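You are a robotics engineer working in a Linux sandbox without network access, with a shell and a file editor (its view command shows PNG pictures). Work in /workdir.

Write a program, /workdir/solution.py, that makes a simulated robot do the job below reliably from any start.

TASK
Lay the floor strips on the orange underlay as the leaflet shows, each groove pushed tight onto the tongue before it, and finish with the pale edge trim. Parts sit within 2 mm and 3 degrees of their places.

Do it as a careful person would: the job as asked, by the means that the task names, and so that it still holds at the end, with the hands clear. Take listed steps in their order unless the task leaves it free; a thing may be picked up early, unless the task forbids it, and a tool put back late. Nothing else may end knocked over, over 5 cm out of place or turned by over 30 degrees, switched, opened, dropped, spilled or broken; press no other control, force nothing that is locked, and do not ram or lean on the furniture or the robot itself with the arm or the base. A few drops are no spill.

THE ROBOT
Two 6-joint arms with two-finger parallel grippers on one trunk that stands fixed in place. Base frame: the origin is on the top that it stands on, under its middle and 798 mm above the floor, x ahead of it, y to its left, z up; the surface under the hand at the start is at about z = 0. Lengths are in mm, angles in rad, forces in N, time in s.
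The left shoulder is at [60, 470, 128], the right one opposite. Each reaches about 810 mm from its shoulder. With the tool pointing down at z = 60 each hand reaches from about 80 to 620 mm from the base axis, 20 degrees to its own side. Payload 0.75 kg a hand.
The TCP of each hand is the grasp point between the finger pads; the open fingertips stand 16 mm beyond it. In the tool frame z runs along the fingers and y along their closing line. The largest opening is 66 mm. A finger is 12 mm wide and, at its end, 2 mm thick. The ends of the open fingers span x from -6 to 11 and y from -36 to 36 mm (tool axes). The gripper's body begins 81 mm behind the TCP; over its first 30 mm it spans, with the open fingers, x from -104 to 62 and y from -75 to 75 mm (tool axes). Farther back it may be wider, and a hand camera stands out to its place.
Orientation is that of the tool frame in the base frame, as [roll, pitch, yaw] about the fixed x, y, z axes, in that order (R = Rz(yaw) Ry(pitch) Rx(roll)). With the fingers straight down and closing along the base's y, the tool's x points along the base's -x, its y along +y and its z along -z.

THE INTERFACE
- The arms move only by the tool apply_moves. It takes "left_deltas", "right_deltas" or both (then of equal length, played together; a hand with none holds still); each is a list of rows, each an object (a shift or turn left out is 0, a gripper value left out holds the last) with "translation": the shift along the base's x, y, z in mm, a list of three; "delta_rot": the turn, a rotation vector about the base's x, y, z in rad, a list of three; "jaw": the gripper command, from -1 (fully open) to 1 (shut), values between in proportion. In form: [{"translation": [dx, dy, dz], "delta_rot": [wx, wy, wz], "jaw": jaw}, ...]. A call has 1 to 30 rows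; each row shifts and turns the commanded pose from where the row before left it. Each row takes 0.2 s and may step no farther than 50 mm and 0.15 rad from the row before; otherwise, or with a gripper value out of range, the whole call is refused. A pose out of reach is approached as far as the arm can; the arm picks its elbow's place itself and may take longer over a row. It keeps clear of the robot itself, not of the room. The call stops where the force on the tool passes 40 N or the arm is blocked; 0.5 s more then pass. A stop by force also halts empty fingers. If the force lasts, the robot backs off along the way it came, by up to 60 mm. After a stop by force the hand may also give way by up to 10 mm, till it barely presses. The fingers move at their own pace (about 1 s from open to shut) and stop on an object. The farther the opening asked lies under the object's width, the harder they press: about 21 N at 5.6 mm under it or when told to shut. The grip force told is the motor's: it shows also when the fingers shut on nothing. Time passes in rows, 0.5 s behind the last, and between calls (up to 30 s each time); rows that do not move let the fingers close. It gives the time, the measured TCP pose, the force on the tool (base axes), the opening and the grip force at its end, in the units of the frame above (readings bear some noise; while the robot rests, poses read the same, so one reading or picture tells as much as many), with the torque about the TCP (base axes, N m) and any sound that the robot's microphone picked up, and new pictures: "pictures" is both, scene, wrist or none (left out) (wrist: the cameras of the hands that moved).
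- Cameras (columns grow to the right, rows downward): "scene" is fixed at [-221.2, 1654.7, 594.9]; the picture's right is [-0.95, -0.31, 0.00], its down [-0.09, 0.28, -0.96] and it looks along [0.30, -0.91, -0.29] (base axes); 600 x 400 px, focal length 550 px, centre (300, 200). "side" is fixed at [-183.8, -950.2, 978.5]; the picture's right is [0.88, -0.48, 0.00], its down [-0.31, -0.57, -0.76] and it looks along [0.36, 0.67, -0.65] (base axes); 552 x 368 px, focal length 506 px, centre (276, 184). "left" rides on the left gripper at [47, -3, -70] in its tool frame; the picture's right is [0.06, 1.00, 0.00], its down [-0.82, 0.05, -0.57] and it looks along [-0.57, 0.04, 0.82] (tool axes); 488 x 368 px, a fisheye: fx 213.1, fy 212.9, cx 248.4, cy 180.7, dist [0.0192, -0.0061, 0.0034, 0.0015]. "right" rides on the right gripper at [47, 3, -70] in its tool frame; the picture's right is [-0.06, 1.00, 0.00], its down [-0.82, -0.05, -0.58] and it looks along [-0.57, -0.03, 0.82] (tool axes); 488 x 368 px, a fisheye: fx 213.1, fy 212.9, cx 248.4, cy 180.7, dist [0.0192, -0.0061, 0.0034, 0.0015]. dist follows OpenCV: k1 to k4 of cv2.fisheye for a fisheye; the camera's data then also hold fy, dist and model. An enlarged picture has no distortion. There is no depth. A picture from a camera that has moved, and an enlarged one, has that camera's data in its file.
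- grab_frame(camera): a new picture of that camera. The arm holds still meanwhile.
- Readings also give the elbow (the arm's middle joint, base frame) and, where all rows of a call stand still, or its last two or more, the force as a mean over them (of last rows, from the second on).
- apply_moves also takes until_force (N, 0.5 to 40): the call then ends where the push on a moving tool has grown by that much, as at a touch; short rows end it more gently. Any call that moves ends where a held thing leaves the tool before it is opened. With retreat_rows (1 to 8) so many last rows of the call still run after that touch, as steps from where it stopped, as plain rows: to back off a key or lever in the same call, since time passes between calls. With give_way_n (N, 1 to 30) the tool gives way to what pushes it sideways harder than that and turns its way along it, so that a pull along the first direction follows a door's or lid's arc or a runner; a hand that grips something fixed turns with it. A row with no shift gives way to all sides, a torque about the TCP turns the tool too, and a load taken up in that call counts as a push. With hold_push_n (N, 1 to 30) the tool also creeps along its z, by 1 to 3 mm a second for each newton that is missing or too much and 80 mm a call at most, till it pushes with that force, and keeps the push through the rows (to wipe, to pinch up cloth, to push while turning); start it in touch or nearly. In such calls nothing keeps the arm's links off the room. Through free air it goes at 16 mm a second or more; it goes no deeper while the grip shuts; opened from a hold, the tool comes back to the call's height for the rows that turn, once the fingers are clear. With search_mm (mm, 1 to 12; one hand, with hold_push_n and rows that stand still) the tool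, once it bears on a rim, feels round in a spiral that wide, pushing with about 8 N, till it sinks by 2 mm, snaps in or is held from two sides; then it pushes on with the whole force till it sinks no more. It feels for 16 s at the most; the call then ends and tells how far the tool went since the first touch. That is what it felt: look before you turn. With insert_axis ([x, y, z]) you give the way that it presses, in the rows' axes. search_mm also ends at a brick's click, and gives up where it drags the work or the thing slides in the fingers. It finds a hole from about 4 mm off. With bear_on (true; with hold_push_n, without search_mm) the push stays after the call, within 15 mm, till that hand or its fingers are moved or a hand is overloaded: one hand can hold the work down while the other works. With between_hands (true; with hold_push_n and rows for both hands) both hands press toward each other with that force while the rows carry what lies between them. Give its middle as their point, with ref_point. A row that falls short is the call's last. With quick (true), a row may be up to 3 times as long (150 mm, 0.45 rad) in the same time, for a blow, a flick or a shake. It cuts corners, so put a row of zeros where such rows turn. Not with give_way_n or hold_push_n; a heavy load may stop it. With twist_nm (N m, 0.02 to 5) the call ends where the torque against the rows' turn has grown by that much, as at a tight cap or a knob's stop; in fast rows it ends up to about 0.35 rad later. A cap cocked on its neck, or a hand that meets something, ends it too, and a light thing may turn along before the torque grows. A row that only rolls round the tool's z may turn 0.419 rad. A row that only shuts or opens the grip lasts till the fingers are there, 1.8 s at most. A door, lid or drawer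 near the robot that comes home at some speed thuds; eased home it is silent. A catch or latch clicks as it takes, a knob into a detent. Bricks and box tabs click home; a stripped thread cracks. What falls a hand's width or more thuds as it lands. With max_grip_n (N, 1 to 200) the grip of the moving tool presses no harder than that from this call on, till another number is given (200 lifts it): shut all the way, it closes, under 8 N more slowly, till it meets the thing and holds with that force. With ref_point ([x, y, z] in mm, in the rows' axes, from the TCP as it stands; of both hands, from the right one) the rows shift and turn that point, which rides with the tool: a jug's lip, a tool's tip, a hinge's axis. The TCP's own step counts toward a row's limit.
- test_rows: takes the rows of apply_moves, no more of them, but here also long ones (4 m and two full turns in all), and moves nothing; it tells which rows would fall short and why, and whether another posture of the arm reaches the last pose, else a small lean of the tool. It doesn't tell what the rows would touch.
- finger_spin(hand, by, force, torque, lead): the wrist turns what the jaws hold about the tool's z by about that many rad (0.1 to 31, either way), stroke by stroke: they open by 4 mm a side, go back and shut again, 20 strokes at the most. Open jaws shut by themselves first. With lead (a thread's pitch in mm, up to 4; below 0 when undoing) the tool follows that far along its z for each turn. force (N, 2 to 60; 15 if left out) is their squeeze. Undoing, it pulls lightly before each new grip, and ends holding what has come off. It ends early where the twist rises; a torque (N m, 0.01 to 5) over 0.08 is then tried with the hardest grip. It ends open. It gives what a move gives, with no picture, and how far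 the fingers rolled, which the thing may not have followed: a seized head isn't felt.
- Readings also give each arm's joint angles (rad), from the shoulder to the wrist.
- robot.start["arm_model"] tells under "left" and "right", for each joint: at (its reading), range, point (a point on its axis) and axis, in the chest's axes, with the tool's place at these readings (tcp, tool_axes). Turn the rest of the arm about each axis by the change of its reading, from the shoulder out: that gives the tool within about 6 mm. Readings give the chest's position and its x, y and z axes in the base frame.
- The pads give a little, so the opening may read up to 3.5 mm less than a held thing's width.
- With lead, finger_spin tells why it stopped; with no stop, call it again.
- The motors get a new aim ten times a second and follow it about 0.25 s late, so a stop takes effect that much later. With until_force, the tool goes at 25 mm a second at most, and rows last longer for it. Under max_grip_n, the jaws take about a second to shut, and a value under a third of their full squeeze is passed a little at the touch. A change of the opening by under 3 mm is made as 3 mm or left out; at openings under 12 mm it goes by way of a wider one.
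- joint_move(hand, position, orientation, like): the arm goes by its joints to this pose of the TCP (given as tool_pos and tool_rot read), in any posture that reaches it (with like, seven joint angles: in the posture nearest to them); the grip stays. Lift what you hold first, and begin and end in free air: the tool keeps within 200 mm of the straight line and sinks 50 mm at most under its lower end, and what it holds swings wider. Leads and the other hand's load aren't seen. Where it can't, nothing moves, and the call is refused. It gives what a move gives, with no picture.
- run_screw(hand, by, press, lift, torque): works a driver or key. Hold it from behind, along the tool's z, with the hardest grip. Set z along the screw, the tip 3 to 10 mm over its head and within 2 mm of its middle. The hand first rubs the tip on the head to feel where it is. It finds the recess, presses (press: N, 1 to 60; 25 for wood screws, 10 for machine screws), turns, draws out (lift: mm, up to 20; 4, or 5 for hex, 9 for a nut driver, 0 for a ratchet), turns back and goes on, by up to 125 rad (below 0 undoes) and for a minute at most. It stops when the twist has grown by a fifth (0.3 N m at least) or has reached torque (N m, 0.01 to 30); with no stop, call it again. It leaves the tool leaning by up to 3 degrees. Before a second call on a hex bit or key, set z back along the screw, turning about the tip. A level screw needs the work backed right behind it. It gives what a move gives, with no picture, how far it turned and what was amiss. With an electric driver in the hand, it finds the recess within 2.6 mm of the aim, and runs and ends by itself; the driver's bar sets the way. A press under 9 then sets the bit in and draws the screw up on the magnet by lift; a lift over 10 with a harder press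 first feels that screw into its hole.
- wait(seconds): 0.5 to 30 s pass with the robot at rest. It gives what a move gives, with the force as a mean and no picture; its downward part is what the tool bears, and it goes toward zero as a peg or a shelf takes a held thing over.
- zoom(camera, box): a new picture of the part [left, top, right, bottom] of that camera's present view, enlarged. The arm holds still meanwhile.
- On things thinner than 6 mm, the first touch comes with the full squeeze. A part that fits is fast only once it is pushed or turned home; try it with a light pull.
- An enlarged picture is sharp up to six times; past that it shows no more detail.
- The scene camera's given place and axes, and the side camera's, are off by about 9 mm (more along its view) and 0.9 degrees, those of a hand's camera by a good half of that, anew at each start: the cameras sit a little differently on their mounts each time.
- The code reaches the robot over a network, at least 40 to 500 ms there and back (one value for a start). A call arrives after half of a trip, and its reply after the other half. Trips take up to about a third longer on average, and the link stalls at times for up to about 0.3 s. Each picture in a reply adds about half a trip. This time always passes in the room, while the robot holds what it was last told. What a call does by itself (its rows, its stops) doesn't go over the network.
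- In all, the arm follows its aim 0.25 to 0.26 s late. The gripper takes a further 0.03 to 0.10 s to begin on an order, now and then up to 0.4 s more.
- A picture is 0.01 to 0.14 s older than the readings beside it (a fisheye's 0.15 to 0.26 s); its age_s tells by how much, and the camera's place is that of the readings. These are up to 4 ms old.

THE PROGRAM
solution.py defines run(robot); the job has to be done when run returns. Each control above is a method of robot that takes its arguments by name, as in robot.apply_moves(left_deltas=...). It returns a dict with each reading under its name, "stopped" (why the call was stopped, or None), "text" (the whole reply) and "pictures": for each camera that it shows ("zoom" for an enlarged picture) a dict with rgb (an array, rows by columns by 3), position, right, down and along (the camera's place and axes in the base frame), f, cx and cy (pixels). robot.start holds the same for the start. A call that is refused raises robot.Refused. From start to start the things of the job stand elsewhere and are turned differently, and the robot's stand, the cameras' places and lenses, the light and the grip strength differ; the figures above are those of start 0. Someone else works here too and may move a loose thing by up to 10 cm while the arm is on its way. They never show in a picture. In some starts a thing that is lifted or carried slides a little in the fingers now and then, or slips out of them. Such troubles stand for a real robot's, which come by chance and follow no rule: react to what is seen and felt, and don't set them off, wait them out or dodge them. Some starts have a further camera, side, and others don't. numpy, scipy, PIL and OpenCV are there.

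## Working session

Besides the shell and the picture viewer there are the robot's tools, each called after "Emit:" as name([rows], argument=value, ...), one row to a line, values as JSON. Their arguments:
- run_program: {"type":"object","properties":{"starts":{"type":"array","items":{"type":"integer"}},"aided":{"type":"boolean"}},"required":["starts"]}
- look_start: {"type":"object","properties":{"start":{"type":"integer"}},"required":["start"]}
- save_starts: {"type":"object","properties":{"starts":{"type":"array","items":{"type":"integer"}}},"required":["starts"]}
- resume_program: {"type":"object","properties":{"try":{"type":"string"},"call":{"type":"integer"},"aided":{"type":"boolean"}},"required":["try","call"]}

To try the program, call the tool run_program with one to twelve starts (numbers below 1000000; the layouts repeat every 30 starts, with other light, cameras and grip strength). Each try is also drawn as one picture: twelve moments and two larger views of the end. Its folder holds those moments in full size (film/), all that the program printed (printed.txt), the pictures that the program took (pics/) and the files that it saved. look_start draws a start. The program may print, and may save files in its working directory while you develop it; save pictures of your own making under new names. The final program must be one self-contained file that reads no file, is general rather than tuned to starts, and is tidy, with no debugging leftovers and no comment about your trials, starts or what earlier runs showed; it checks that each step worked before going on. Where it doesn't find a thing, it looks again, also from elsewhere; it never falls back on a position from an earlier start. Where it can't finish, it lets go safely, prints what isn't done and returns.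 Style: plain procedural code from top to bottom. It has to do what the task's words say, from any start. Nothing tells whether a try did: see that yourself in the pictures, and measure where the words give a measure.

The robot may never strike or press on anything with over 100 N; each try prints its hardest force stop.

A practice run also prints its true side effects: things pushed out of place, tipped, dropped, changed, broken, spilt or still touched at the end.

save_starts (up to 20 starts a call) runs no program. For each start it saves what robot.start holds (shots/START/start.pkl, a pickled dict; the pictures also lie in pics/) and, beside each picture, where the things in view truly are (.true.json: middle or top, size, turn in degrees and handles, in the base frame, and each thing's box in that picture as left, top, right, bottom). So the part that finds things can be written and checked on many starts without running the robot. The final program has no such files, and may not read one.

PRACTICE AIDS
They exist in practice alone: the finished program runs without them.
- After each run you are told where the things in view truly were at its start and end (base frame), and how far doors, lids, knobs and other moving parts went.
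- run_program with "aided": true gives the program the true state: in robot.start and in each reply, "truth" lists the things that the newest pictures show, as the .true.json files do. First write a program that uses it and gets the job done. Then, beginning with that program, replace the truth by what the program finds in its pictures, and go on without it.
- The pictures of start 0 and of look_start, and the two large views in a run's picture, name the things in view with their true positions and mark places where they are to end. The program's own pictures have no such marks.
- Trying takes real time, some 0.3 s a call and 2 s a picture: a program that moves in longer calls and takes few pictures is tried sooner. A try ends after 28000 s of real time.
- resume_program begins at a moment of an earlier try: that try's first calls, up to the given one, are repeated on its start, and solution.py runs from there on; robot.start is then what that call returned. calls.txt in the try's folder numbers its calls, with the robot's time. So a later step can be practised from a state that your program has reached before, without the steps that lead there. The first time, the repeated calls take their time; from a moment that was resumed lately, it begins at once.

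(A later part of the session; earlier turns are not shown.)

```bash
cd /workdir; cat src/h_work.py
```

```text
# ---------------------------------------------------------------- handling a part

def holds(job, hand, kind):
    return WIDTH[kind] - 8 < opening(job, hand) < WIDTH[kind] + TONGUE[kind] + 4 and job["reply"][hand + "_finger_force"] > 4


def pick(job, hand, part, grip, least):
    """Takes a part up if it still shows in its place with that least score.

    Gives the pose of the TCP in the part's frame, or None if the hand is empty.
    """
    kind, above = part["kind"], part["pose"] @ shift(z=THICK + 12) @ grip
    if not travel(job, hand, above, open_width(kind)) or tool(job, hand)[2, 3] > above[2, 3] + 8:
        return None
    fit = fit_part(look(job, hand), kind, part["pose"], np.multiply(KNOWN, (0.3 if kind == "trim" else 1, 1, 1, 1, 1, 1)))
    if not fit["pinned"] or fit["score"] < least or np.abs(difference(part["pose"], fit["pose"])[:3]).max() > 9:
        return None

    def miss():
        return difference(fit["pose"], tool(job, hand) @ np.linalg.inv(grip))

    if abs(miss()[1]) > 2.5:
        settle(job, hand, fit["pose"] @ shift(z=THICK + 6) @ grip)
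    if move(job, hand, fit["pose"] @ shift(z=7) @ grip, 8) and miss()[2] < 11:
        shove(job, hand, -fit["pose"][:3, 2], 3, 9, 3, 5)
        if job["reply"][hand + "_wrist_force"][2] > 17:
            move(job, hand, shift(z=2) @ job["arms"][hand]["goal"], 6, touching=True)
        if miss()[2] < 6:
            set_jaws(job, hand, 0)
            if holds(job, hand, kind):
                x, _, z, _, pitch, _ = miss()
                return shift(x, 0, z) @ turn(y=pitch) @ grip
            set_jaws(job, hand, open_width(kind))
    part["fumbles"] += 1
    return None


def drag(job, part):
    """Presses the shut fingers on a part and draws it toward free ground; one that stands steeply falls over."""
    route = plan_drag(job, part)
    if route:
        hand, touch, way = route
        if travel(job, hand, shift(z=22) @ touch, 0) and shove(job, hand, BELOW, 12, 34, 6, 6):
            start, length = tool(job, hand), np.linalg.norm(way)
            shove(job, hand, way / length, 4, length, 9, 12)
            part["pose"] = shift(*(tool(job, hand) - start)[:2, 3]) @ part["pose"]
    part.update(sided=False, fallen=True, fumbles=0)


def turn_over(job, hand, part, grip):
    """Passes a part that is held upside down to the other hand, which comes from the opposite side.

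    Gives the hand that should now hold it, and its grip.
    """
    kind, other = part["kind"], HANDS[hand == HANDS[0]]
    upright = {each: shift(330, 150 * SIDE[each], 175) @ DOWN for each in HANDS}
    offering = shift(330, 0, 175) @ turn(x=-SIDE[hand] * np.pi / 2) @ DOWN @ turn(y=grip[2, 0] / 2)
    if not (travel(job, hand, upright[hand]) and move(job, hand, offering)):
        return hand, grip
    pose = tool(job, hand) @ np.linalg.inv(grip) @ shift(z=-THICK) @ turn(y=np.pi)
    x = carry(grip, (0, 0, FINGER_TIP))[0]
    taking = max((shift(np.copysign(33, x) - x, -TONGUE[kind] / 2, 1 - THICK) @ fingertips(way, 0) for way in (0, np.pi)),
                 key=lambda taking: (pose @ taking)[:3, 0] @ DOWN[:3, 0])
    job["arms"][other]["parked"] = False
    if move(job, other, upright[other], width=66) and move(job, other, pose @ shift(z=THICK + 28) @ taking) and holds(job, hand, kind):
        fit = fit_part(look(job, other), kind, pose, (2 if kind == "trim" else 5, 5, 5, 0.04, 0.04, 0.04))
        if fit["pinned"] and settle(job, other, fit["pose"] @ shift(z=THICK + 8) @ taking) and move(job, other, fit["pose"] @ taking, 8):
            set_jaws(job, other, 0)
    if holds(job, other, kind):
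        hand, other, grip, part["flipped"] = other, hand, taking, False
    set_jaws(job, other, 66)
    move(job, other, tool(job, other) @ shift(z=-60))
    move(job, other, upright[other])
    park(job, other)
    move(job, hand, upright[hand])
    return hand, grip


def hover(job, hand, place, grip, target):
    """Carries the part to above a pose in the bay, and looks how it sits in the fingers and where the bay is.

    Gives the grip as it now is, or None if the part is gone.
    """
    kind = place["kind"]
    for _ in range(2):
        arrived = travel(job, hand, raised(job["bay"] @ target @ grip))
        if not holds(job, hand, kind):
            return None
        if arrived:
            break
    view, fits = look(job, hand), []
    for roll, pitch in [(0, pitch) for pitch in (0, -0.15, 0.15, -0.3, 0.3, -0.45, 0.45)] + [(-0.28, 0), (0.28, 0)]:
        pivot = view["tool"] @ shift(z=8) @ turn(roll, pitch) @ shift(z=-8)
        fits.append(fit_part(view, kind, pivot @ np.linalg.inv(grip), (3, 1, 2.5, 0.04 if roll else 0.015, 0.04, 0.015)))
        fits[-1]["merit"] -= 2.5 * (pitch != 0) + 6 * (roll != 0)
    fit = max(fits, key=lambda fit: fit["merit"])
    hide(view, carry(fit["pose"], part_box(kind, 2)))
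    follow_bay(job, view, place)
    return np.linalg.inv(fit["pose"]) @ view["tool"] if fit["pinned"] or fit["score"] > 0.48 else grip


def release(job, hand, kind):
    """Lets go of a part and lifts the hand off it."""
    set_jaws(job, hand, open_width(kind) - 4)
    move(job, hand, shift(z=30) @ tool(job, hand), 12)


def rest(job, hand, place, grip, spot):
    """Puts the held part down on a resting place.  Gives the pose in which it was left, or None if it fell."""
    grip = hover(job, hand, place, grip, spot)
    if grip is None:
        return None
    goal = job["bay"] @ spot @ grip
    if move(job, hand, shift(z=12) @ goal, 15):
        move(job, hand, shift(z=-1.5) @ goal, 5, touching=True)
    if not holds(job, hand, place["kind"]):
        return None
    pose = level(tool(job, hand) @ np.linalg.inv(grip), UNDERLAY_Z + spot[2, 3])
    release(job, hand, place["kind"])
    return pose


def insert(job, hand, place, grip):
    """Lowers the held part into its row and slides it up to the rail or its neighbour; tells whether it lies flat there."""
    home, goal = job["bay"] @ place["pose"], job["bay"] @ entry(place) @ grip
    if abs(grip[2, 1]) > 0.12 or strain(hand, goal, open_width(place["kind"]) - 5, bodies(job)) > 25:
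        return False
    if not (settle(job, hand, shift(z=18) @ goal) and move(job, hand, goal, 6) and tool(job, hand)[2, 3] < goal[2, 3] + 4):
        return False
    if not (holds(job, hand, place["kind"]) and shove(job, hand, -home[:3, 0], 4, 18, 3.2, 6)):
        return False
    pressed = difference(home, job["arms"][hand]["goal"] @ np.linalg.inv(grip))[0]
    for ease, depth in ((1, 2.5), (2.5, 7), (3, 12)):
        move(job, hand, home @ shift(pressed + ease, -SET_BACK, -depth) @ grip, 4, touching=True)
        x, _, z, _, _, _ = difference(home, tool(job, hand) @ np.linalg.inv(grip))
        z = min(z, carry(tool(job, hand), (0, 0, FINGER_TIP))[2] - UNDERLAY_Z - 1)
        if z < 3 or job["reply"][hand + "_wrist_force"][2] > 12:
            break
    return holds(job, hand, place["kind"]) and z < (4 if place["last"] else 6.5) and abs(x) < 8


def bring(job, hand, part, place, grip, spot):
    """Takes the held part to its row or, if told so or if it won't go in, to a resting place, and lets go of it.

    Updates the part's pose; tells whether it was left in its row.
    """
    kind, tries = part["kind"], 3 * (spot is None)
    if part["flipped"]:
        (hand, grip), tries, part["sided"] = turn_over(job, hand, part, grip), 0, False
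    for _ in range(tries):
        seen = hover(job, hand, place, grip, entry(place))
        if seen is None:
            break
        grip = seen
        if insert(job, hand, place, grip):
            release(job, hand, kind)
            part.update(pose=job["bay"] @ place["pose"] @ shift(-1, -SET_BACK), sided=False)
            return True
    if spot is None:
        spot = min(resting_places(job, part, place), key=lambda spot: strain(hand, job["bay"] @ spot @ grip, open_width(kind), bodies(job)))
    pose = rest(job, hand, place, grip, spot) if holds(job, hand, kind) else None
    if pose is None:
        if opening(job, hand) > THICK - 6 and travel(job, hand, job["bay"] @ spot @ shift(z=50) @ grip):
            shove(job, hand, BELOW, 6, 52, 3, 5)
            release(job, hand, kind)
        pose = tool(job, hand) @ np.linalg.inv(grip)
        pose = level(pose, (UNDERLAY_Z if in_bay(job, pose) else BOARD_Z) + THICK)
        part.update(sided=False, fallen=True)
    part["pose"] = pose
    if kind == "trim":
        job["trim_axis"] = pose[:3, 0] * (-1 if part["flipped"] else 1)
    return False


def lies_in_row(job, place, part):
    """Whether a part lies flat before its place, ready to be pushed home."""
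    x, y, z, roll, pitch, yaw = difference(job["bay"] @ place["pose"], part["pose"])
    flat = z + abs(pitch) * LENGTH[part["kind"]] / 2 < 8 and abs(roll) < 0.12
    return flat and abs(x) < 5 and -SET_BACK - 12 < y < 4 and abs(yaw) < 0.12 and not part["flipped"]


def look_back(job, hand, part):
    """Looks how a part that was just let go has come to lie; tells whether it was seen."""
    move(job, hand, raised(tool(job, hand)), width=66)
    fit = fit_part(look(job, hand), part["kind"], part["pose"], (2.5, 3, 2, 0.015, 0.03, 0.04))
    part["pose"] = fit["pose"]
    return fit["pinned"]


def push(job, place, x, gap, firmness):
    """Pushes with the shut fingers on the front of a part, x from its middle, that lies about gap before its place."""
    x = np.clip(x, 14 - LENGTH[place["kind"]] / 2, LENGTH[place["kind"]] / 2 - 14)
    _, hand, touch = pusher(job, working_hand(job), place, x)
    start = job["bay"] @ place["pose"] @ shift(y=-gap - 8) @ touch
    if travel(job, hand, shift(z=22) @ start, 0) and settle(job, hand, start, 8):
        shove(job, hand, job["bay"][:3, 1], gap + 4, gap + 14, 8 * firmness, 5 * firmness)
        move(job, hand, shift(*-6 * job["bay"][:3, 1]) @ tool(job, hand))


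def push_home(job, place, part):
    """Pushes a part's groove onto the tongue before it, harder each time and where it gapes most, till the seam is tight.

    Gives the gap that is left, or None if the part is no longer seen in its row.
    """
    gap, x = -difference(job["bay"] @ place["pose"], part["pose"])[1], 0.0
    for firmness in (1, 1.3, 1.7, 2):
        push(job, place, 0.6 * x, gap, firmness)
        seen = seam_gap(job, place, part)
        if not seen:
            return None
        gap, x = seen
        if gap < TIGHT:
            break
    return gap


def tighten(job):
    """Checks every seam of the finished floor, and pushes on the trim where one has opened.  Gives the rows that still gape."""
    trim = job["laid"][-1]
    rows = {place["row"]: dict(trim, pose=shift(y=place["front"] + TONGUE["long"] - WIDTH["trim"] / 2, z=THICK)) for place in job["laid"]}
    for firmness in (1.3, 2, None):
        gaps = {row: widest_gap(job, place) for row, place in rows.items()}
        gaps = {row: seen for row, seen in gaps.items() if not seen or seen[0] >= TIGHT}
        rows = {row: rows[row] for row in gaps}
        for seen in filter(None, gaps.values()) if firmness else ():
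            push(job, trim, 0.8 * seen[1], 0.0, firmness)
    return list(rows)


def doubted(part, doubts):
    return sum(apart(part["pose"], pose) < 20 for pose in doubts)


def next_part(job, kind, doubts):
    """The loose part of a kind to take next, or None.  One that fell or lies in the bay goes first, and one that gave trouble last."""
    def cost(part):
        urgent = part["fallen"] or in_bay(job, part["pose"], -30)
        return min(awkwardness(job, part), 40) + 25 * doubted(part, doubts) - 20 * part["score"] - 100 * urgent

    return min((part for part in job["loose"] if part["kind"] == kind and doubted(part, doubts) < 5), key=cost, default=None)


def lay(job, place):
    """Fetches a part of the right kind and lays it in a place; tells whether it did."""
    doubts = []
    for attempt in range(25):
        if attempt:
            check_bay(job, place)
        part = next_part(job, place["kind"], doubts)
        if part is None:
            doubts = doubts[::2]
            survey(job, min(HANDS, key=lambda hand: job["arms"][hand]["surveys"]))
            continue
        if not (part["sided"] or examine(job, part)):
            doubts.append(part["pose"])
            continue
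        if not lies_in_row(job, place, part):
            if is_steep(part) or awkwardness(job, part) > (10, 1.5, -1)[part["fumbles"]]:
                doubts.append(part["pose"])
                drag(job, part)
                continue
            route = plan(job, part, place)
            grip = pick(job, route[0], part, route[1], 0.15 if doubted(part, doubts) else 0.35) if route else None
            if grip is None:
                doubts.append(part["pose"])
                part["sided"] = False
                continue
            hand, _, spot = route
            forget(job, part)
            if not (bring(job, hand, part, place, grip, spot) and look_back(job, hand, part) and lies_in_row(job, place, part)):
                job["loose"].append(part)
                continue
        forget(job, part)
        gap = push_home(job, place, part)
        if gap is not None and gap < 3:
            return True
        part["sided"] = False
        job["loose"].append(part)
    return False


def run(robot):
    job = {"robot": robot, "reply": robot.start, "bay": None, "loose": [], "laid": [], "trim_axis": np.zeros(3), "arms": {}}
    for hand in HANDS:
        job["arms"][hand] = {"hand": hand, "offsets": np.zeros(6), "mount_error": np.eye(4), "lead": np.zeros((2, 6)),
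                             "command": read_pose(robot.start, hand), "goal": read_pose(robot.start, hand), "known": False,
                             "parked": False, "surveys": 0, "wood": np.array([0.41, 0.38])}
    if measure_bay(job):
        for hand in HANDS[::-1]:
            survey(job, hand)
        for place in places():
            if not lay(job, place):
                break
            job["laid"].append(place)
        else:
            for row in tighten(job):
                print(f"Not done: the seam behind row {row} was not seen to be tight.")
    else:
        print("Not done: the sample bay was not found.")
    for hand in HANDS:
        park(job, hand)
    for place in places()[len(job["laid"]):]:
        print(f"Not done: the {place['kind']} part of row {place['row']} is not in its place.")
```

```bash
cd /workdir; cat src/f_plan.py src/c_view.py
```

```text
# ---------------------------------------------------------------- planning

def places():
    """Where the parts belong, in the bay's frame and in the order of laying."""
    found, y = [], STARTER_Y
    for number, row in enumerate(ROWS):
        x = -LENGTH["trim"] / 2
        for index, kind in enumerate(row):
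            found.append({"kind": kind, "pose": shift(x + LENGTH[kind] / 2, y - WIDTH[kind] / 2, THICK), "row": number + 1,
                          "first": index == 0, "last": index == len(row) - 1, "front": y - TONGUE["long"]})
            x += LENGTH[kind]
        y -= WIDTH[row[0]]
    return found


def bodies(job, but=None):
    """What stands in the work area, as poses with the corners of a box."""
    found = [(job["bay"], box(x, y, (-UNDERLAY_Z, z))) for x, y, z in (
        ((-BAY_X, BAY_X), (-BAY_Y, BAY_Y), 0), ((-BAY_X, BAY_X), (WALL_Y, BAY_Y), WALL_Z),
        ((-RAIL_X, RAIL_X), (STARTER_Y - TONGUE["long"], WALL_Y), THICK),
        ((-BAY_X, -RAIL_X), (-BAY_Y, BAY_Y), RAIL_Z), ((RAIL_X, BAY_X), (-BAY_Y, BAY_Y), RAIL_Z))]
    found += [(job["bay"] @ place["pose"], part_box(place["kind"])) for place in job["laid"]]
    return found + [(part["pose"], part_box(part["kind"])) for part in job["loose"] if part is not but]


def hand_points(width):
    """Points on the fingers and the gripper's body, in the tool's frame."""
    points = [(x, side * y, FINGER_TIP - height) for height in (2, 8, 14, 22, 32, 44, 56, 75) for side in (-1, 1)
              for x in (-6 - 0.3 * height, 6 + 0.15 * height) for y in (width / 2, width / 2 + 4 + np.tan(TAPER) * height)]
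    return np.array(points + [(x, y, -81) for x in (-104, -50, 0, 62) for y in (-75, -25, 25, 75)] + [(70, 0, -58)], float)


def crowding(points, obstacles):
    """How deep points reach into obstacles and past the ends of the work area, in all."""
    depth = max((points[:, 0] - 0.5 * points[:, 2]).max() - WORK_X[1], 0) / 4 + max(WORK_X[0] - points[:, 0].min(), 0) / 4
    for pose, corners in obstacles:
        local = (points - pose[:3, 3]) @ pose[:3, :3]
        depth += max(np.minimum(local - corners[0], corners[-1] - local).min(1).max(), 0)
    return depth


def strain(hand, pose, width, obstacles):
    """The cost of working at a pose and of coming down on it; infinite if the arm can't."""
    if not (reachable(hand, pose) and reachable(hand, shift(z=25) @ pose)):
        return np.inf
    stretch = max(np.linalg.norm(wrist_reach(hand, pose)) - 540, 0) / 30
    return stretch ** 2 + crowding(carry(pose, hand_points(width)), obstacles)


def open_width(kind):
    return WIDTH[kind] + TONGUE[kind] + 12


def fingertips(way, lean):
    """The pose of the TCP when the lower corner of the fingertips is level with the origin."""
    return shift(z=4 * abs(np.sin(lean))) @ turn(z=way) @ turn(y=lean) @ DOWN @ shift(z=-FINGER_TIP)


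def grips(kind):
    """The ways to hold a part by its long sides, as a cost and the pose of the TCP in the part's frame."""
    return [(20 * lean ** 2 + abs(x) / 12, shift(x, -TONGUE[kind] / 2, 1 - THICK) @ fingertips(way, lean))
            for x in {"short": (0, -12, 12), "long": (0, -30, 30), "trim": (0, -45, 45)}[kind]
            for way in (0, np.pi) for lean in (0, -0.15, 0.15, -0.3, 0.3, -0.43, -0.55)]


def best_push(job, hand, place, x):
    """The cost and, in the part's frame, the pose in which shut fingers touch its front, x from its middle."""
    kind, obstacles = place["kind"], bodies(job)
    options = []
    for roll in (0, 0.2, 0.4, -0.2):
        touch = shift(x, -WIDTH[kind] / 2 - TONGUE[kind] - 2 - 7 * np.tan(TAPER - roll), (4.0 if TONGUE[kind] else 6.0) - THICK) @ turn(x=roll)
        for pose, lean in [(touch @ fingertips(way, lean), lean) for way in (0, np.pi) for lean in (0, -0.15, 0.15, -0.3, 0.3, -0.45)]:
            effort = sum(strain(hand, job["bay"] @ place["pose"] @ shift(y=y) @ pose, 0, obstacles) for y in (-SET_BACK - 8, 6)) / 2
            options.append((effort + 10 * lean ** 2 + 10 * roll ** 2 + (roll < 0), pose))
    return min(options, key=lambda option: option[0])


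def pusher(job, hand, place, x):
    """The cost, hand and pose for pushing a part home that this hand has laid."""
    options = [(cost + 8 * (other != hand), other, pose) for other in HANDS for cost, pose in [best_push(job, other, place, x)]]
    return min(options, key=lambda option: option[0])


def entry(place):
    """The pose, in the bay's frame, in which a part is lowered beside the rail or its neighbour.

    The last part of a row is tipped, so that its far end clears the other rail.
    """
    half = LENGTH[place["kind"]] / 2
    near = 2.5 if place["first"] else 5.0
    far = RAIL_Z + 3.5 if place["last"] else near
    return place["pose"] @ shift(6, -SET_BACK, (near + far) / 2) @ turn(y=(near - far) / (2 * half))


def laying_costs(job, hand, place):
    """For each grip, the cost of laying a part with it and pushing it home."""
    push, obstacles = pusher(job, hand, place, 0)[0], bodies(job)
    poses = entry(place), place["pose"] @ shift(-8, -SET_BACK)
    return np.array([push + cost + sum(strain(hand, job["bay"] @ pose @ grip, open_width(place["kind"]) - 5, obstacles) for pose in poses) / 2
                     for cost, grip in grips(place["kind"])])


def holding_costs(hand, kind, pose, obstacles):
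    """For each grip, the cost of taking a part up from a pose or putting it down there."""
    return np.array([strain(hand, pose @ grip, open_width(kind), obstacles) for _, grip in grips(kind)])


def awkwardness(job, part):
    """The cost of the easiest way to take a part up."""
    return min(holding_costs(hand, part["kind"], part["pose"], bodies(job, part)).min() for hand in HANDS)


def swept(kind, margin):
    """Points just above the ground along both long sides of a lying part, in its frame."""
    corners = part_box(kind, margin)
    return np.concatenate([np.linspace(corners[k], corners[k + 4], 40) for k in (0, 2)]) + (0, 0, 1)


def plan_drag(job, part):
    """Chooses the hand, the pose in which it presses on a part's uppermost face, and the way to draw the part; or None."""
    kind, pose, obstacles = part["kind"], part["pose"], bodies(job, part)
    if is_steep(part):
        ways = [side * 40 * pose[:3, 2] * (1, 1, 0) / np.linalg.norm(pose[:2, 2]) for side in (1, -1)]
        costs = [-200 * pose[2, 2], 0]
    else:
        ways = [30 * np.array([np.cos(angle), np.sin(angle), 0]) for angle in heading(pose) + np.arange(8) * np.pi / 4]
        costs = [min(min(holding_costs(hand, kind, shift(*way) @ pose, obstacles).min() for hand in HANDS), 60) for way in ways]
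    axis = np.abs(pose[2, :3]).argmax()
    top = carry(pose, (0, 0, -THICK / 2)) + pose[:3, axis] * np.sign(pose[2, axis]) * (LENGTH[kind], WIDTH[kind], THICK)[axis] / 2
    touches = [(hand, shift(*top) @ fingertips(heading(pose) + k * np.pi / 2, lean), lean)
               for hand in HANDS for k in range(4) for lean in (0, -0.25, 0.25, -0.5)]
    options = []
    for way, cost in zip(ways, costs):
        bumps = sum(crowding(carry(pose, swept(kind, 0)) + share * way + (0, 0, 3), obstacles) for share in (0.4, 0.7, 1.2))
        for hand, touch, lean in touches:
            effort = max(strain(hand, shift(*share * way) @ touch, 0, obstacles) for share in (0, 0.5, 1))
            if effort < 8:
                options.append((cost + 2 * bumps + 2 * effort + 20 * lean ** 2, (hand, touch, way)))
    return min(options, key=lambda option: option[0], default=(0, None))[1]


def resting_places(job, part, place):
    """Poses in the bay's frame where a part can lie for a while: on the bare underlay or on the finished rows."""
    kind, obstacles = part["kind"], bodies(job, part)
    found = []
    for x in (-80, -40, 0, 40, 80):
        for y in (-90, -60, -30, 0, 30, 60):
            for angle in np.arange(4) * np.pi / 2:
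                on_rows = y - 28 > place["front"]
                pose = shift(x, y, THICK * (1 + on_rows)) @ turn(z=angle)
                if crowding(carry(job["bay"] @ pose, swept(kind, 8)), obstacles) == 0:
                    found.append(pose)
    return found


def plan(job, part, place):
    """Chooses how to bring a part toward its place: (hand, grip, resting place or None if it is laid at once), or None.

    A part that lies upside down is taken off its middle, to leave room for the other hand.
    """
    kind, obstacles = part["kind"], bodies(job, part)
    others = dict(job, loose=[other for other in job["loose"] if other is not part])
    taking = {hand: holding_costs(hand, kind, part["pose"], obstacles) for hand in HANDS}
    laying = {hand: laying_costs(others, hand, place) for hand in HANDS}
    options = [(taking[hand] + laying[hand], hand, None) for hand in HANDS]
    awkward = np.array([cost for cost, _ in grips(kind)])
    if part["flipped"]:
        central = np.array([abs(carry(grip, (0, 0, FINGER_TIP))[0]) < 5 for _, grip in grips(kind)])
        options = [(taking[hand] + awkward + 1000 * central, hand, None) for hand in HANDS]
    elif min(costs.min() for costs, _, _ in options) > 12:
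        for spot in resting_places(job, part, place):
            resting = {hand: holding_costs(hand, kind, job["bay"] @ spot, obstacles) for hand in HANDS}
            onward = min((resting[hand] + laying[hand]).min() for hand in HANDS)
            options += [(taking[hand] + awkward + resting[hand] + onward + 10, hand, spot) for hand in HANDS]
    costs, hand, spot = min(options, key=lambda option: option[0].min())
    return (hand, grips(kind)[costs.argmin()][1], spot) if np.isfinite(costs.min()) else None


def viewpoints(hand, target, distance, yaws, back):
    """Poses, with their costs, in which the fingers point down at a target, drawn back toward the camera."""
    toward = (shoulder(hand) - target)[:2] / np.linalg.norm((shoulder(hand) - target)[:2])
    slants = [toward * slant for slant in np.arange(-0.3, 0.8, 0.05)] + [(slant, 0) for slant in (0.1, 0.2, 0.3, 0.45)]
    options = [(np.hypot(x, y), shift(*target) @ turn(-y, x) @ turn(z=yaw) @ DOWN @ shift(back, 0, -distance)) for x, y in slants for yaw in yaws]
    return [(20 * slant + crowding(carry(pose, hand_points(66)), []), pose) for slant, pose in options if reachable(hand, pose)]


def nearer_hand(pose):
    return "left" if pose[1, 3] > 0 else "right"


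# ---------------------------------------------------------------- pictures

def project(view, points):
    """The pixels at which a view shows points of the base frame."""
    lens = view["picture"]
    x, y, z = np.moveaxis((np.asarray(points, float) - view["camera"][:3, 3]) @ view["camera"][:3, :3], -1, 0)
    if lens.get("model") == "fisheye":
        radius = np.maximum(np.hypot(x, y), 1e-9)
        angle = np.minimum(np.arctan2(radius, z), 1.6)
        scale = angle * np.polyval([*lens["dist"][::-1], 1.0], angle ** 2) / radius
    else:
        scale = 1 / np.maximum(z, 1e-3)
    return np.stack([lens["cx"] - 0.5 + lens["f"] * x * scale,
                     lens["cy"] - 0.5 + lens.get("fy", lens["f"]) * y * scale], -1)


def sample(image, pixels):
    grid = pixels.reshape(len(pixels), -1, 2).astype(np.float32)
    return cv2.remap(image, grid, None, cv2.INTER_LINEAR).reshape(pixels.shape[:-1] + image.shape[2:])


def hide(view, corners):
    """Marks what lies behind a convex body as not to be used."""
    share = np.linspace(0, 1, 9)[:, None, None, None]
    outline = project(view, corners[:, None] * share + corners[None] * (1 - share)).reshape(-1, 2)
    cv2.fillConvexPoly(view["clear"], cv2.convexHull(np.clip(outline, -4000, 4000).astype(np.int32)), 0)


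def make_view(arm, picture, reading, opening):
    """A picture of a hand's camera, with the true place of that camera and a mask of the pixels that show the room."""
    told = shift(*picture["position"])
    told[:3, :3] = Rotation.from_matrix(np.c_[picture["right"], picture["down"], picture["along"]]).as_matrix()
    q = inverse(arm["hand"], reading)
    tool = forward(arm["hand"], q + arm["offsets"])
    mount = np.linalg.inv(reading) @ told
    view = {"hand": arm["hand"], "picture": picture, "q": q, "mount": mount, "tool": tool, "camera": tool @ arm["mount_error"] @ mount,
            "image": cv2.GaussianBlur(picture["rgb"].astype(np.float32), (0, 0), 0.7)}
    rows, columns = np.indices(picture["rgb"].shape[:2])
    inside = np.ones(rows.shape, bool)
    if picture.get("model") == "fisheye":
        inside = np.hypot(columns - picture["cx"], rows - picture["cy"]) < 1.05 * picture["f"]
    view["clear"] = np.pad(inside[2:-2, 2:-2], 2).astype(np.uint8)
    for side in (-1, 1):
        inner = side * (opening / 2 - 1.5)
        tip = box((-8, 8), (inner, inner + side * 5), (FINGER_TIP + 2,))
        root = box((-30, 18), (inner, inner + side * 45), (-58,))
        hide(view, carry(tool, np.r_[tip, root]))
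    return view


# ---------------------------------------------------------------- edges

def edge(start, end, outward, spacing):
    """Sites along an edge of a model, each with its place, half a step along the edge and the outward direction."""
    start, end = np.array(start, float), np.array(end, float)
    count = max(1, int(round(np.linalg.norm(end - start) / spacing)))
    step = (end - start) / count
    return [np.r_[start + step * (k + 0.5), step / 2, outward] for k in range(count)]


def look_across(view, pose, sites, reach, count):
    """Samples a view in so many steps across each site of a model, as far as reach (mm) to either side.

    Gives the size of a step (pixels), the colours, which of them show the room, and by how many pixels
    each site moves outward with each of the six ways in which the model can move.
    """
    points = carry(pose, sites[:, :3])
    pixels = project(view, points)
    along = project(view, points + sites[:, 3:6] @ pose[:3, :3].T) - pixels
    outward = project(view, points + sites[:, 6:9] @ pose[:3, :3].T) - pixels
    normal = along[:, ::-1] * [-1, 1] / np.maximum(np.linalg.norm(along, axis=1, keepdims=True), 1e-9)
    scale = (normal * outward).sum(1, keepdims=True)
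    normal *= np.sign(scale)
    step = (np.clip(np.abs(scale) * reach, 2.0, count) + 1.5) / (count // 2)
    lines = pixels[:, None] + np.linspace(-0.8, 0.8, 5)[:, None] * along[:, None]
    probes = lines[:, :, None] + (np.arange(count) - count // 2)[:, None] * (step * normal)[:, None, None]
    usable = sample(view["clear"], probes).all(1) & (np.abs(scale) > 0.25)
    slope = np.stack([((project(view, points + 0.1 * axis) - pixels) * normal).sum(1) / 0.1 for axis in pose[:3, :3].T], 1)
    return step, sample(view["image"], probes).mean(1), ndimage.minimum_filter1d(usable, 3, axis=1), np.c_[slope, np.cross(sites[:, :3], slope)]


def crests(strength, usable):
    """Keeps the strength of an edge only where it peaks."""
    peaks = (strength == ndimage.maximum_filter1d(strength, 3, axis=1)) & usable
    peaks[:, [0, -1]] = False
    return np.maximum(strength, 0) * peaks


def tinted(colours):
    """Makes changes of hue count more than changes of shade."""
    return 2 * colours - 1.2 * colours.mean(-1, keepdims=True)
```

```bash
cd /workdir; cat src/g_look.py
```

```text
# ---------------------------------------------------------------- looking round

def look(job, hand):
    picture = job["robot"].grab_frame(camera=hand)["pictures"][hand]
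    return make_view(job["arms"][hand], picture, read_pose(job["reply"], hand), opening(job, hand))


def look_at(job, hands, target, distance, yaws, back=0.0):
    """Takes a picture of a point from about that distance with one of the hands, or None if none gets there."""
    options = [(cost + 3 * job["arms"][hand]["parked"], hand, pose) for hand in hands
               for cost, pose in viewpoints(hand, np.array(target, float), distance, yaws, back)]
    for _, hand, pose in sorted(options, key=lambda option: option[0])[:2]:
        if travel(job, hand, pose, 66):
            return look(job, hand)
    return None


def enlarge(job, view, points):
    """An enlarged picture of the part of a view in which the points lie."""
    hand, pixels, size = view["hand"], project(view, points), view["picture"]["rgb"].shape[1::-1]
    low = np.clip(pixels.min(0), 0, np.subtract(size, 40))
    frame = np.r_[low, np.clip(pixels.max(0), low + 40, size)].round().astype(int).tolist()
    picture = job["robot"].zoom(camera=hand, box=frame)["pictures"]["zoom"]
    return make_view(job["arms"][hand], picture, read_pose(job["reply"], hand), opening(job, hand))


def find_bay(job, hand, front, near):
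    """Looks for the bay from above, from several places if need be.  Gives the view and the pose that it shows, or None."""
    for x, y, yaw in ((0, 0, 0), (60, 60, 0.8), (-50, 0, -0.8), (40, -70, 1.6), (0, 120, -1.6)):
        view = look_at(job, [hand], (near[0] + x, near[1] + y * SIDE[hand], UNDERLAY_Z), 210, [yaw * SIDE[hand]])
        if view:
            pose, share, _ = search_bay(view, near, front)
            if share > 0.6 and bay_likeness(view, pose, front) > 0.55:
                return view, pose
    return None


def touch_underlay(job, hand):
    """Feels for the underlay with the shut fingers.  Gives a list with the hand and its joint angles at the touch, or an empty one."""
    spots = [shift(*carry(job["bay"], (x, y, 0))) @ fingertips(0, 0) for x in (-SLOT_PITCH / 2, SLOT_PITCH / 2) for y in (-50, 20)]
    spot = min(spots, key=lambda spot: strain(hand, spot, 0, []) + np.linalg.norm(wrist_reach(hand, spot)) / 100)
    if travel(job, hand, shift(z=16) @ spot, 0) and shove(job, hand, BELOW, 8, 26, 5, 6):
        return [(hand, inverse(hand, read_pose(job["reply"], hand)))]
    return []


def measure_bay(job):
    """Looks at the empty bay in many postures of both arms; tells whether it was found.

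    This gives the bay's place, the errors of the arms' readings and, from the starter strip, how wood looks to each camera.
    """
    front, sightings, touches = places()[0]["front"], [], []
    for hand in HANDS:
        found = find_bay(job, hand, front, (330, 0) if job["bay"] is None else job["bay"][:2, 3])
        if not found:
            return False
        sightings.append(found)
        job["bay"] = calibrate(job["arms"], sightings, touches, found[1])
        for x, y, distance, yaw in ((-20, 10, 100, 1.3), (50, 50, 90, 0.5), (-60, 30, 100, -0.5), (30, 40, 110, -1.6), (40, 50, 130, -2.6)):
            view = look_at(job, [hand], job["bay"][:3, 3] + (x, y * SIDE[hand], 0), distance, [yaw * SIDE[hand]])
            if view:
                pose, share, _ = best_bay(view, [job["bay"] @ shift(*way) for way in ((0, 0), (-10, 0), (10, 0), (0, 10), (0, -10))], front)
                if share > 0.6 and bay_likeness(view, pose, front) > 0.6:
                    sightings.append((view, pose))
                    job["bay"] = calibrate(job["arms"], sightings, touches, job["bay"])
        touches += touch_underlay(job, hand)
        job["bay"] = calibrate(job["arms"], sightings, touches, job["bay"])
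        hues = [hue(view, {"kind": "trim", "pose": pose @ shift(y=(STARTER_Y + WALL_Y) / 2, z=THICK)}) for view, pose in sightings if view["hand"] == hand]
        job["arms"][hand]["wood"] = np.median([colour for colour in hues if colour.any()] or [job["arms"][hand]["wood"]], axis=0)
    return True


def follow_bay(job, view, place):
    """Corrects the bay's pose by a view, also if the bay has been moved; tells whether the view shows it well enough."""
    view, front = dict(view, clear=view["clear"].copy()), place["front"]
    for pose, corners in bodies(job)[5:]:
        hide(view, carry(pose, corners))
    pose, share, _ = fit_bay(view, job["bay"], front, (5, 3, 2), (4, 4, 1, 0.006, 0.006, 0.02))
    if share < 0.5:
        pose, share, _ = best_bay(view, [job["bay"] @ shift(x, y) for x in (0, -12, 12) for y in (0, -12, 12)], front)
        if share < 0.65 and front > -50:
            pose, share, _ = search_bay(view, job["bay"][:2, 3], front)
        if share < 0.65 or bay_likeness(view, pose, front) < 0.6:
            return False
    job["bay"] = level(pose, UNDERLAY_Z)
    return True


def check_bay(job, place):
    """Looks at the bare underlay from above, in case the bay has been pushed."""
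    yaw = heading(job["bay"])
    view = look_at(job, HANDS, carry(job["bay"], (0, (place["front"] - BAY_Y) / 2, 0)), 150, [yaw, yaw + np.pi])
    if view:
        follow_bay(job, view, place)


def in_bay(job, pose, margin=0.0):
    return bool((np.abs(difference(job["bay"], pose)[:2]) + margin < (BAY_X, BAY_Y)).all())


def in_work_area(pose):
    return WORK_X[0] - 15 < pose[0, 3] < WORK_X[1] + 20


def apart(pose, other):
    return np.linalg.norm((pose - other)[:2, 3])


def fixed_edges(job, parts=()):
    """Points along the edges of the bay, of the floor that is laid in it and of some loose parts."""
    boxes = [corners for _, corners in bodies(job)[:5]] + [box((-RAIL_X, RAIL_X), (STARTER_Y, WALL_Y), (0, THICK))]
    for part in job["laid"] + [dict(part, pose=np.linalg.inv(job["bay"]) @ part["pose"]) for part in parts]:
        x, y, tongue = LENGTH[part["kind"]] / 2, WIDTH[part["kind"]] / 2, TONGUE[part["kind"]]
        boxes += [carry(part["pose"], box((-x, x), (-y, y), (-THICK, 0))), carry(part["pose"], box((-x, x), (-y - tongue, -y), (-10, -5)))]
    boxes += [box((column * SLOT_PITCH - SLOT_HALF, column * SLOT_PITCH + SLOT_HALF), ends, (0, 0))
              for column in range(-2, 3) for ends in SLOTS[column % 2]]
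    return carry(job["bay"], [site[:3] for corners in boxes for ends in corners[EDGES] for site in edge(*ends, (0, 0, 0), 2)])


def loose_ones(job, view, fits):
    """Of the parts fitted to a view, those that have the right colour, lie on the ground and are more than edges of the bay and its floor."""
    fixed, arm = cKDTree(project(view, fixed_edges(job))), job["arms"][view["hand"]]

    def is_coloured(part):
        return is_wood(arm, hue(view, part)) and (part["kind"] != "trim" or is_pale(arm, hue(view, part)))

    def is_loose(part):
        new = (fixed.query(project(view, part["outline"]))[0] > 2.5).sum()
        pose, foot = part["pose"], carry(part["pose"], part_box(part["kind"]))[:, 2].min()
        grounded = pose[2, 3] > 6 + UNDERLAY_Z * in_bay(job, pose, 20) and foot < (UNDERLAY_Z + 45 if in_bay(job, pose, -10) else BOARD_Z + THICK + 7)
        return new > 0.3 * (LENGTH[part["kind"]] / 4 + 14) and grounded and in_work_area(pose)

    return [part for part in fits if part["pinned"] and is_coloured(part) and is_loose(part)]


def sighted_parts(job, view, middle, half, heights):
    """The loose parts that a view shows lying round a point, at about these heights."""
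    rough = [part for z in heights for part in outlines(view, middle, half, z) if is_wood(job["arms"][view["hand"]], hue(view, part))]
    fits = [fit_either_way(view, part["kind"], part["pose"], LYING)[0] for part in rough]
    return loose_ones(job, view, [part for part in fits if part["score"] > 0.48])


def note_parts(job, found):
    """Enters sighted parts in the list of loose ones, unless they were seen better before."""
    job["loose"] = best_apart(job["loose"] + found)


def forget(job, part):
    job["loose"] = [other for other in job["loose"] if other is not part]


def survey(job, hand):
    """Looks over one side of the work area, each time in another way, and lists its loose parts afresh."""
    rounds = job["arms"][hand]["surveys"]
    spots = [[(300, 350, 0), (400, 350, 0), (500, 350, 0)],
             [(330, 60, 1.6), (380, 200, 1.6), (400, 340, 1.6), (400, 480, 1.6)],
             [(220, 250, 0.6), (450, 130, -0.6), (520, 320, 0.6), (400, 520, -0.6), (250, 450, 0), (330, 30, 0)]][rounds % 3]
    job["arms"][hand]["surveys"] += 1
    found = []
    for x, y, yaw in spots:
        target = np.array([x, y * SIDE[hand] + job["bay"][1, 3] / 2])
        view = look_at(job, [hand], (*target, BOARD_Z), 235, [yaw * -SIDE[hand]])
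        if view:
            found += sighted_parts(job, view, target, 300, HEIGHTS if rounds else HEIGHTS[:1])
    job["loose"] = [part for part in job["loose"] if nearer_hand(part["pose"]) != hand]
    note_parts(job, found)


def tongue_side(job, view, part):
    """Turns a strip's frame so that its tongue is where an enlarged picture shows it; tells whether that is plain."""
    close = enlarge(job, view, carry(part["pose"], box((-42, 42), (-42, 42), (0,))))
    rough = fit_either_way(view, part["kind"], part["pose"], KNOWN)
    best, other = sorted((fit_part(close, part["kind"], fit["pose"], (1, 2.5, 3, 0.02, 0.02, 0.02)) for fit in rough), key=lambda fit: -fit["merit"])
    part["pose"] = best["pose"]
    return best["merit"] > max(other["merit"] + 2, 10)


def flank_view(job, part, side):
    """An enlarged picture of one flank of the trim, with the trim's pose in it, or None if no hand gets there."""
    above = level(part["pose"], max(part["pose"][2, 3] + 70, CLEAR_Z))
    poses = [above @ shift(x, side * y) @ turn(z=way) @ DOWN @ shift(-35) for y in (125, 90) for x in (0, -60, 60) for way in (0, np.pi, -side * np.pi / 2)]
    for hand in sorted(HANDS, key=lambda hand: hand != nearer_hand(part["pose"])):
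        for pose in poses:
            if strain(hand, pose, 66, []) < 3 and travel(job, hand, pose, 66):
                view = look(job, hand)
                pose = fit_part(view, "trim", part["pose"], KNOWN)["pose"]
                close = enlarge(job, view, carry(pose, box((-45, 45), (-25, 25), (-20, 5))))
                return close, fit_part(close, "trim", pose, (0.1, 1.5, 1.5, 0.005, 0.01, 0.01))["pose"]
    return None


def groove_side(job, part):
    """Turns the trim's frame so that its groove is where its flanks show it; tells whether that is plain."""
    shades = []
    for side in (1, -1):
        seen = flank_view(job, part, side)
        shade = flank_shade(*seen, side) if seen else None
        shades.append(0.07 if shade is None else shade)
    part["pose"] = part["pose"] @ turn(z=np.pi * (shades[1] > shades[0]))
    return abs(shades[0] - shades[1]) > 0.06 and max(shades) > 0.05


def nearest_match(job, part, found):
    """Of sighted parts, the one that is likeliest to be this part and is no other known one, or None."""
    same = [fit for fit in best_apart(found) if fit["kind"] == part["kind"] and apart(fit["pose"], part["pose"]) < 130
            and not any(other["kind"] == fit["kind"] and np.linalg.norm((fit["pose"] - other["pose"])[:3, 3]) < 16 for other in job["loose"])]
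    return min(same, key=lambda fit: apart(fit["pose"], part["pose"]) - 300 * fit["score"], default=None)


def trace_tumbled(job, part, fell):
    """Looks from all round for a part that may lie in any way near its last place, and updates its pose; tells whether it was found.

    One that is known to have fallen is looked for longer, and may be partly hidden.
    """
    middle, views = part["pose"][:2, 3], []
    for spread, yaws, least in ((45, (0, 1.6), 0.47), (70, (0.8, -0.8), 0.27))[:1 + fell]:
        views += filter(None, [look_at(job, HANDS, carry(shift(*middle, 40) @ turn(z=yaw), (0, aside, 0)), 150, [yaw])
                               for yaw in yaws for aside in (-spread - 20, spread + 20)])
        found = tumbled_parts(views, part["kind"], middle, spread, bodies(job), fixed_edges(job, job["loose"])) if views else []
        fit = nearest_match(job, part, [fit for fit in found if fit["score"] > least and in_work_area(fit["pose"])
                                        and any(is_wood(job["arms"][view["hand"]], hue(view, fit)) for view in views)])
        if fit:
            part["pose"] = fit["pose"]
            return True
    return False


def is_upside_down(job, view, part):
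    """A strip tells by its pale underside.  The trim tells by its groove, which has changed sides since it fell."""
    if part["kind"] == "trim":
        return bool(part["pose"][:3, 0] @ job["trim_axis"] < 0)
    return bool(is_pale(job["arms"][view["hand"]], hue(view, part)))


def examine(job, part):
    """Finds a part again and, unless it stands steeply, sees from close by where its groove and its top are; tells whether it could."""
    kind, fell, misses, traced = part["kind"], part["fallen"], 2 * part["fallen"], False
    part["fallen"] = False
    for aside in (0, 18, -18, 0, 18, -18, 0):
        forget(job, part)
        if misses == 2 and not traced and trace_tumbled(job, part, fell):
            misses, traced = 0, True
            if is_steep(part):
                job["loose"].append(part)
                return True
        yaw = heading(part["pose"]) + 1.1 * misses
        distance = 170 if misses else 120 if kind == "trim" else 75
        view = look_at(job, HANDS, carry(part["pose"], (0, aside, 0)), distance, [yaw, yaw + np.pi], max(LENGTH[kind] - 130, 0) / 2)
        found = loose_ones(job, view, fit_either_way(view, kind, part["pose"], LEANING if traced else LYING)[:1]) if view else []
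        if view and not (traced and found):
            found = [fit for fit in found if fit["score"] > 0.45]
            found += sighted_parts(job, view, part["pose"][:2, 3], 220, HEIGHTS if misses else [part["pose"][2, 3]])
        fit, others = nearest_match(job, part, found), [fit for fit in found if fit["score"] > 0.65]
        if not fit:
            note_parts(job, others)
            misses += 1
            if misses > 3 or (misses == 1 and not traced and any(overlap(part, other) for other in others) and part["score"] < 1):
                return False
            continue
        centred, misses = apart(fit["pose"], part["pose"]) < 22 and overlap(fit, part) and not misses, 0
        part.update(pose=fit["pose"], score=1.0)
        if traced:
            job["loose"].append(part)
        else:
            note_parts(job, [part] + others)
        if centred and (groove_side(job, part) if kind == "trim" else tongue_side(job, view, part)):
            part.update(sided=True, flipped=is_upside_down(job, view, part))
            return True
    return False


def widest_gap(job, place, distance=75):
    """Looks along the seam behind a place from right above it.

    Gives the widest gap, how far from the middle of the place that is, and the last view; or None if it can't be seen.
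    """
    half, yaw, gaps = LENGTH[place["kind"]] / 2, heading(job["bay"]), []
    seam = job["bay"] @ place["pose"] @ shift(y=WIDTH[place["kind"]] / 2)
    for middle in (0,) if half < 100 else (-70, 70):
        view = look_at(job, HANDS, carry(seam, (middle, -3, 0)), distance, [yaw, yaw + np.pi])
        spots = middle + np.linspace(-1, 1, 7) * (min(half, 70) - 15)
        widths = [(seam_width(view, seam, x), x) for x in spots] if view else []
        if sum(width is not None for width, _ in widths) < len(spots) / 2:
            return None
        gaps += [(width, x) for width, x in widths if width is not None]
    return *max(gaps), view


def seam_gap(job, place, part):
    """Looks at a part in its row and updates its pose.  Gives the widest gap behind it and where that is, or None if it isn't there."""
    kind = place["kind"]
    for distance in (75, 95, 60):
        seen = widest_gap(job, place, distance)
        if not seen:
            continue
        gap, x, view = seen
        follow_bay(job, view, dict(place, front=place["front"] - WIDTH[kind]))
        home = job["bay"] @ place["pose"]
        fit = max((fit_part(view, kind, home @ shift(y=y), (1.5, 3, 1.5, 0.01, 0.01, 0.02)) for y in (0, -9, -SET_BACK)), key=lambda fit: fit["merit"])
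        if fit["pinned"] or (fit["score"] > 0.3 and fit["merit"] > 8 and is_wood(job["arms"][view["hand"]], hue(view, fit))):
            part["pose"], behind = fit["pose"], -difference(home, fit["pose"])[1]
            return (behind, 0.0) if behind > 4 else (gap, x)
    return None
```

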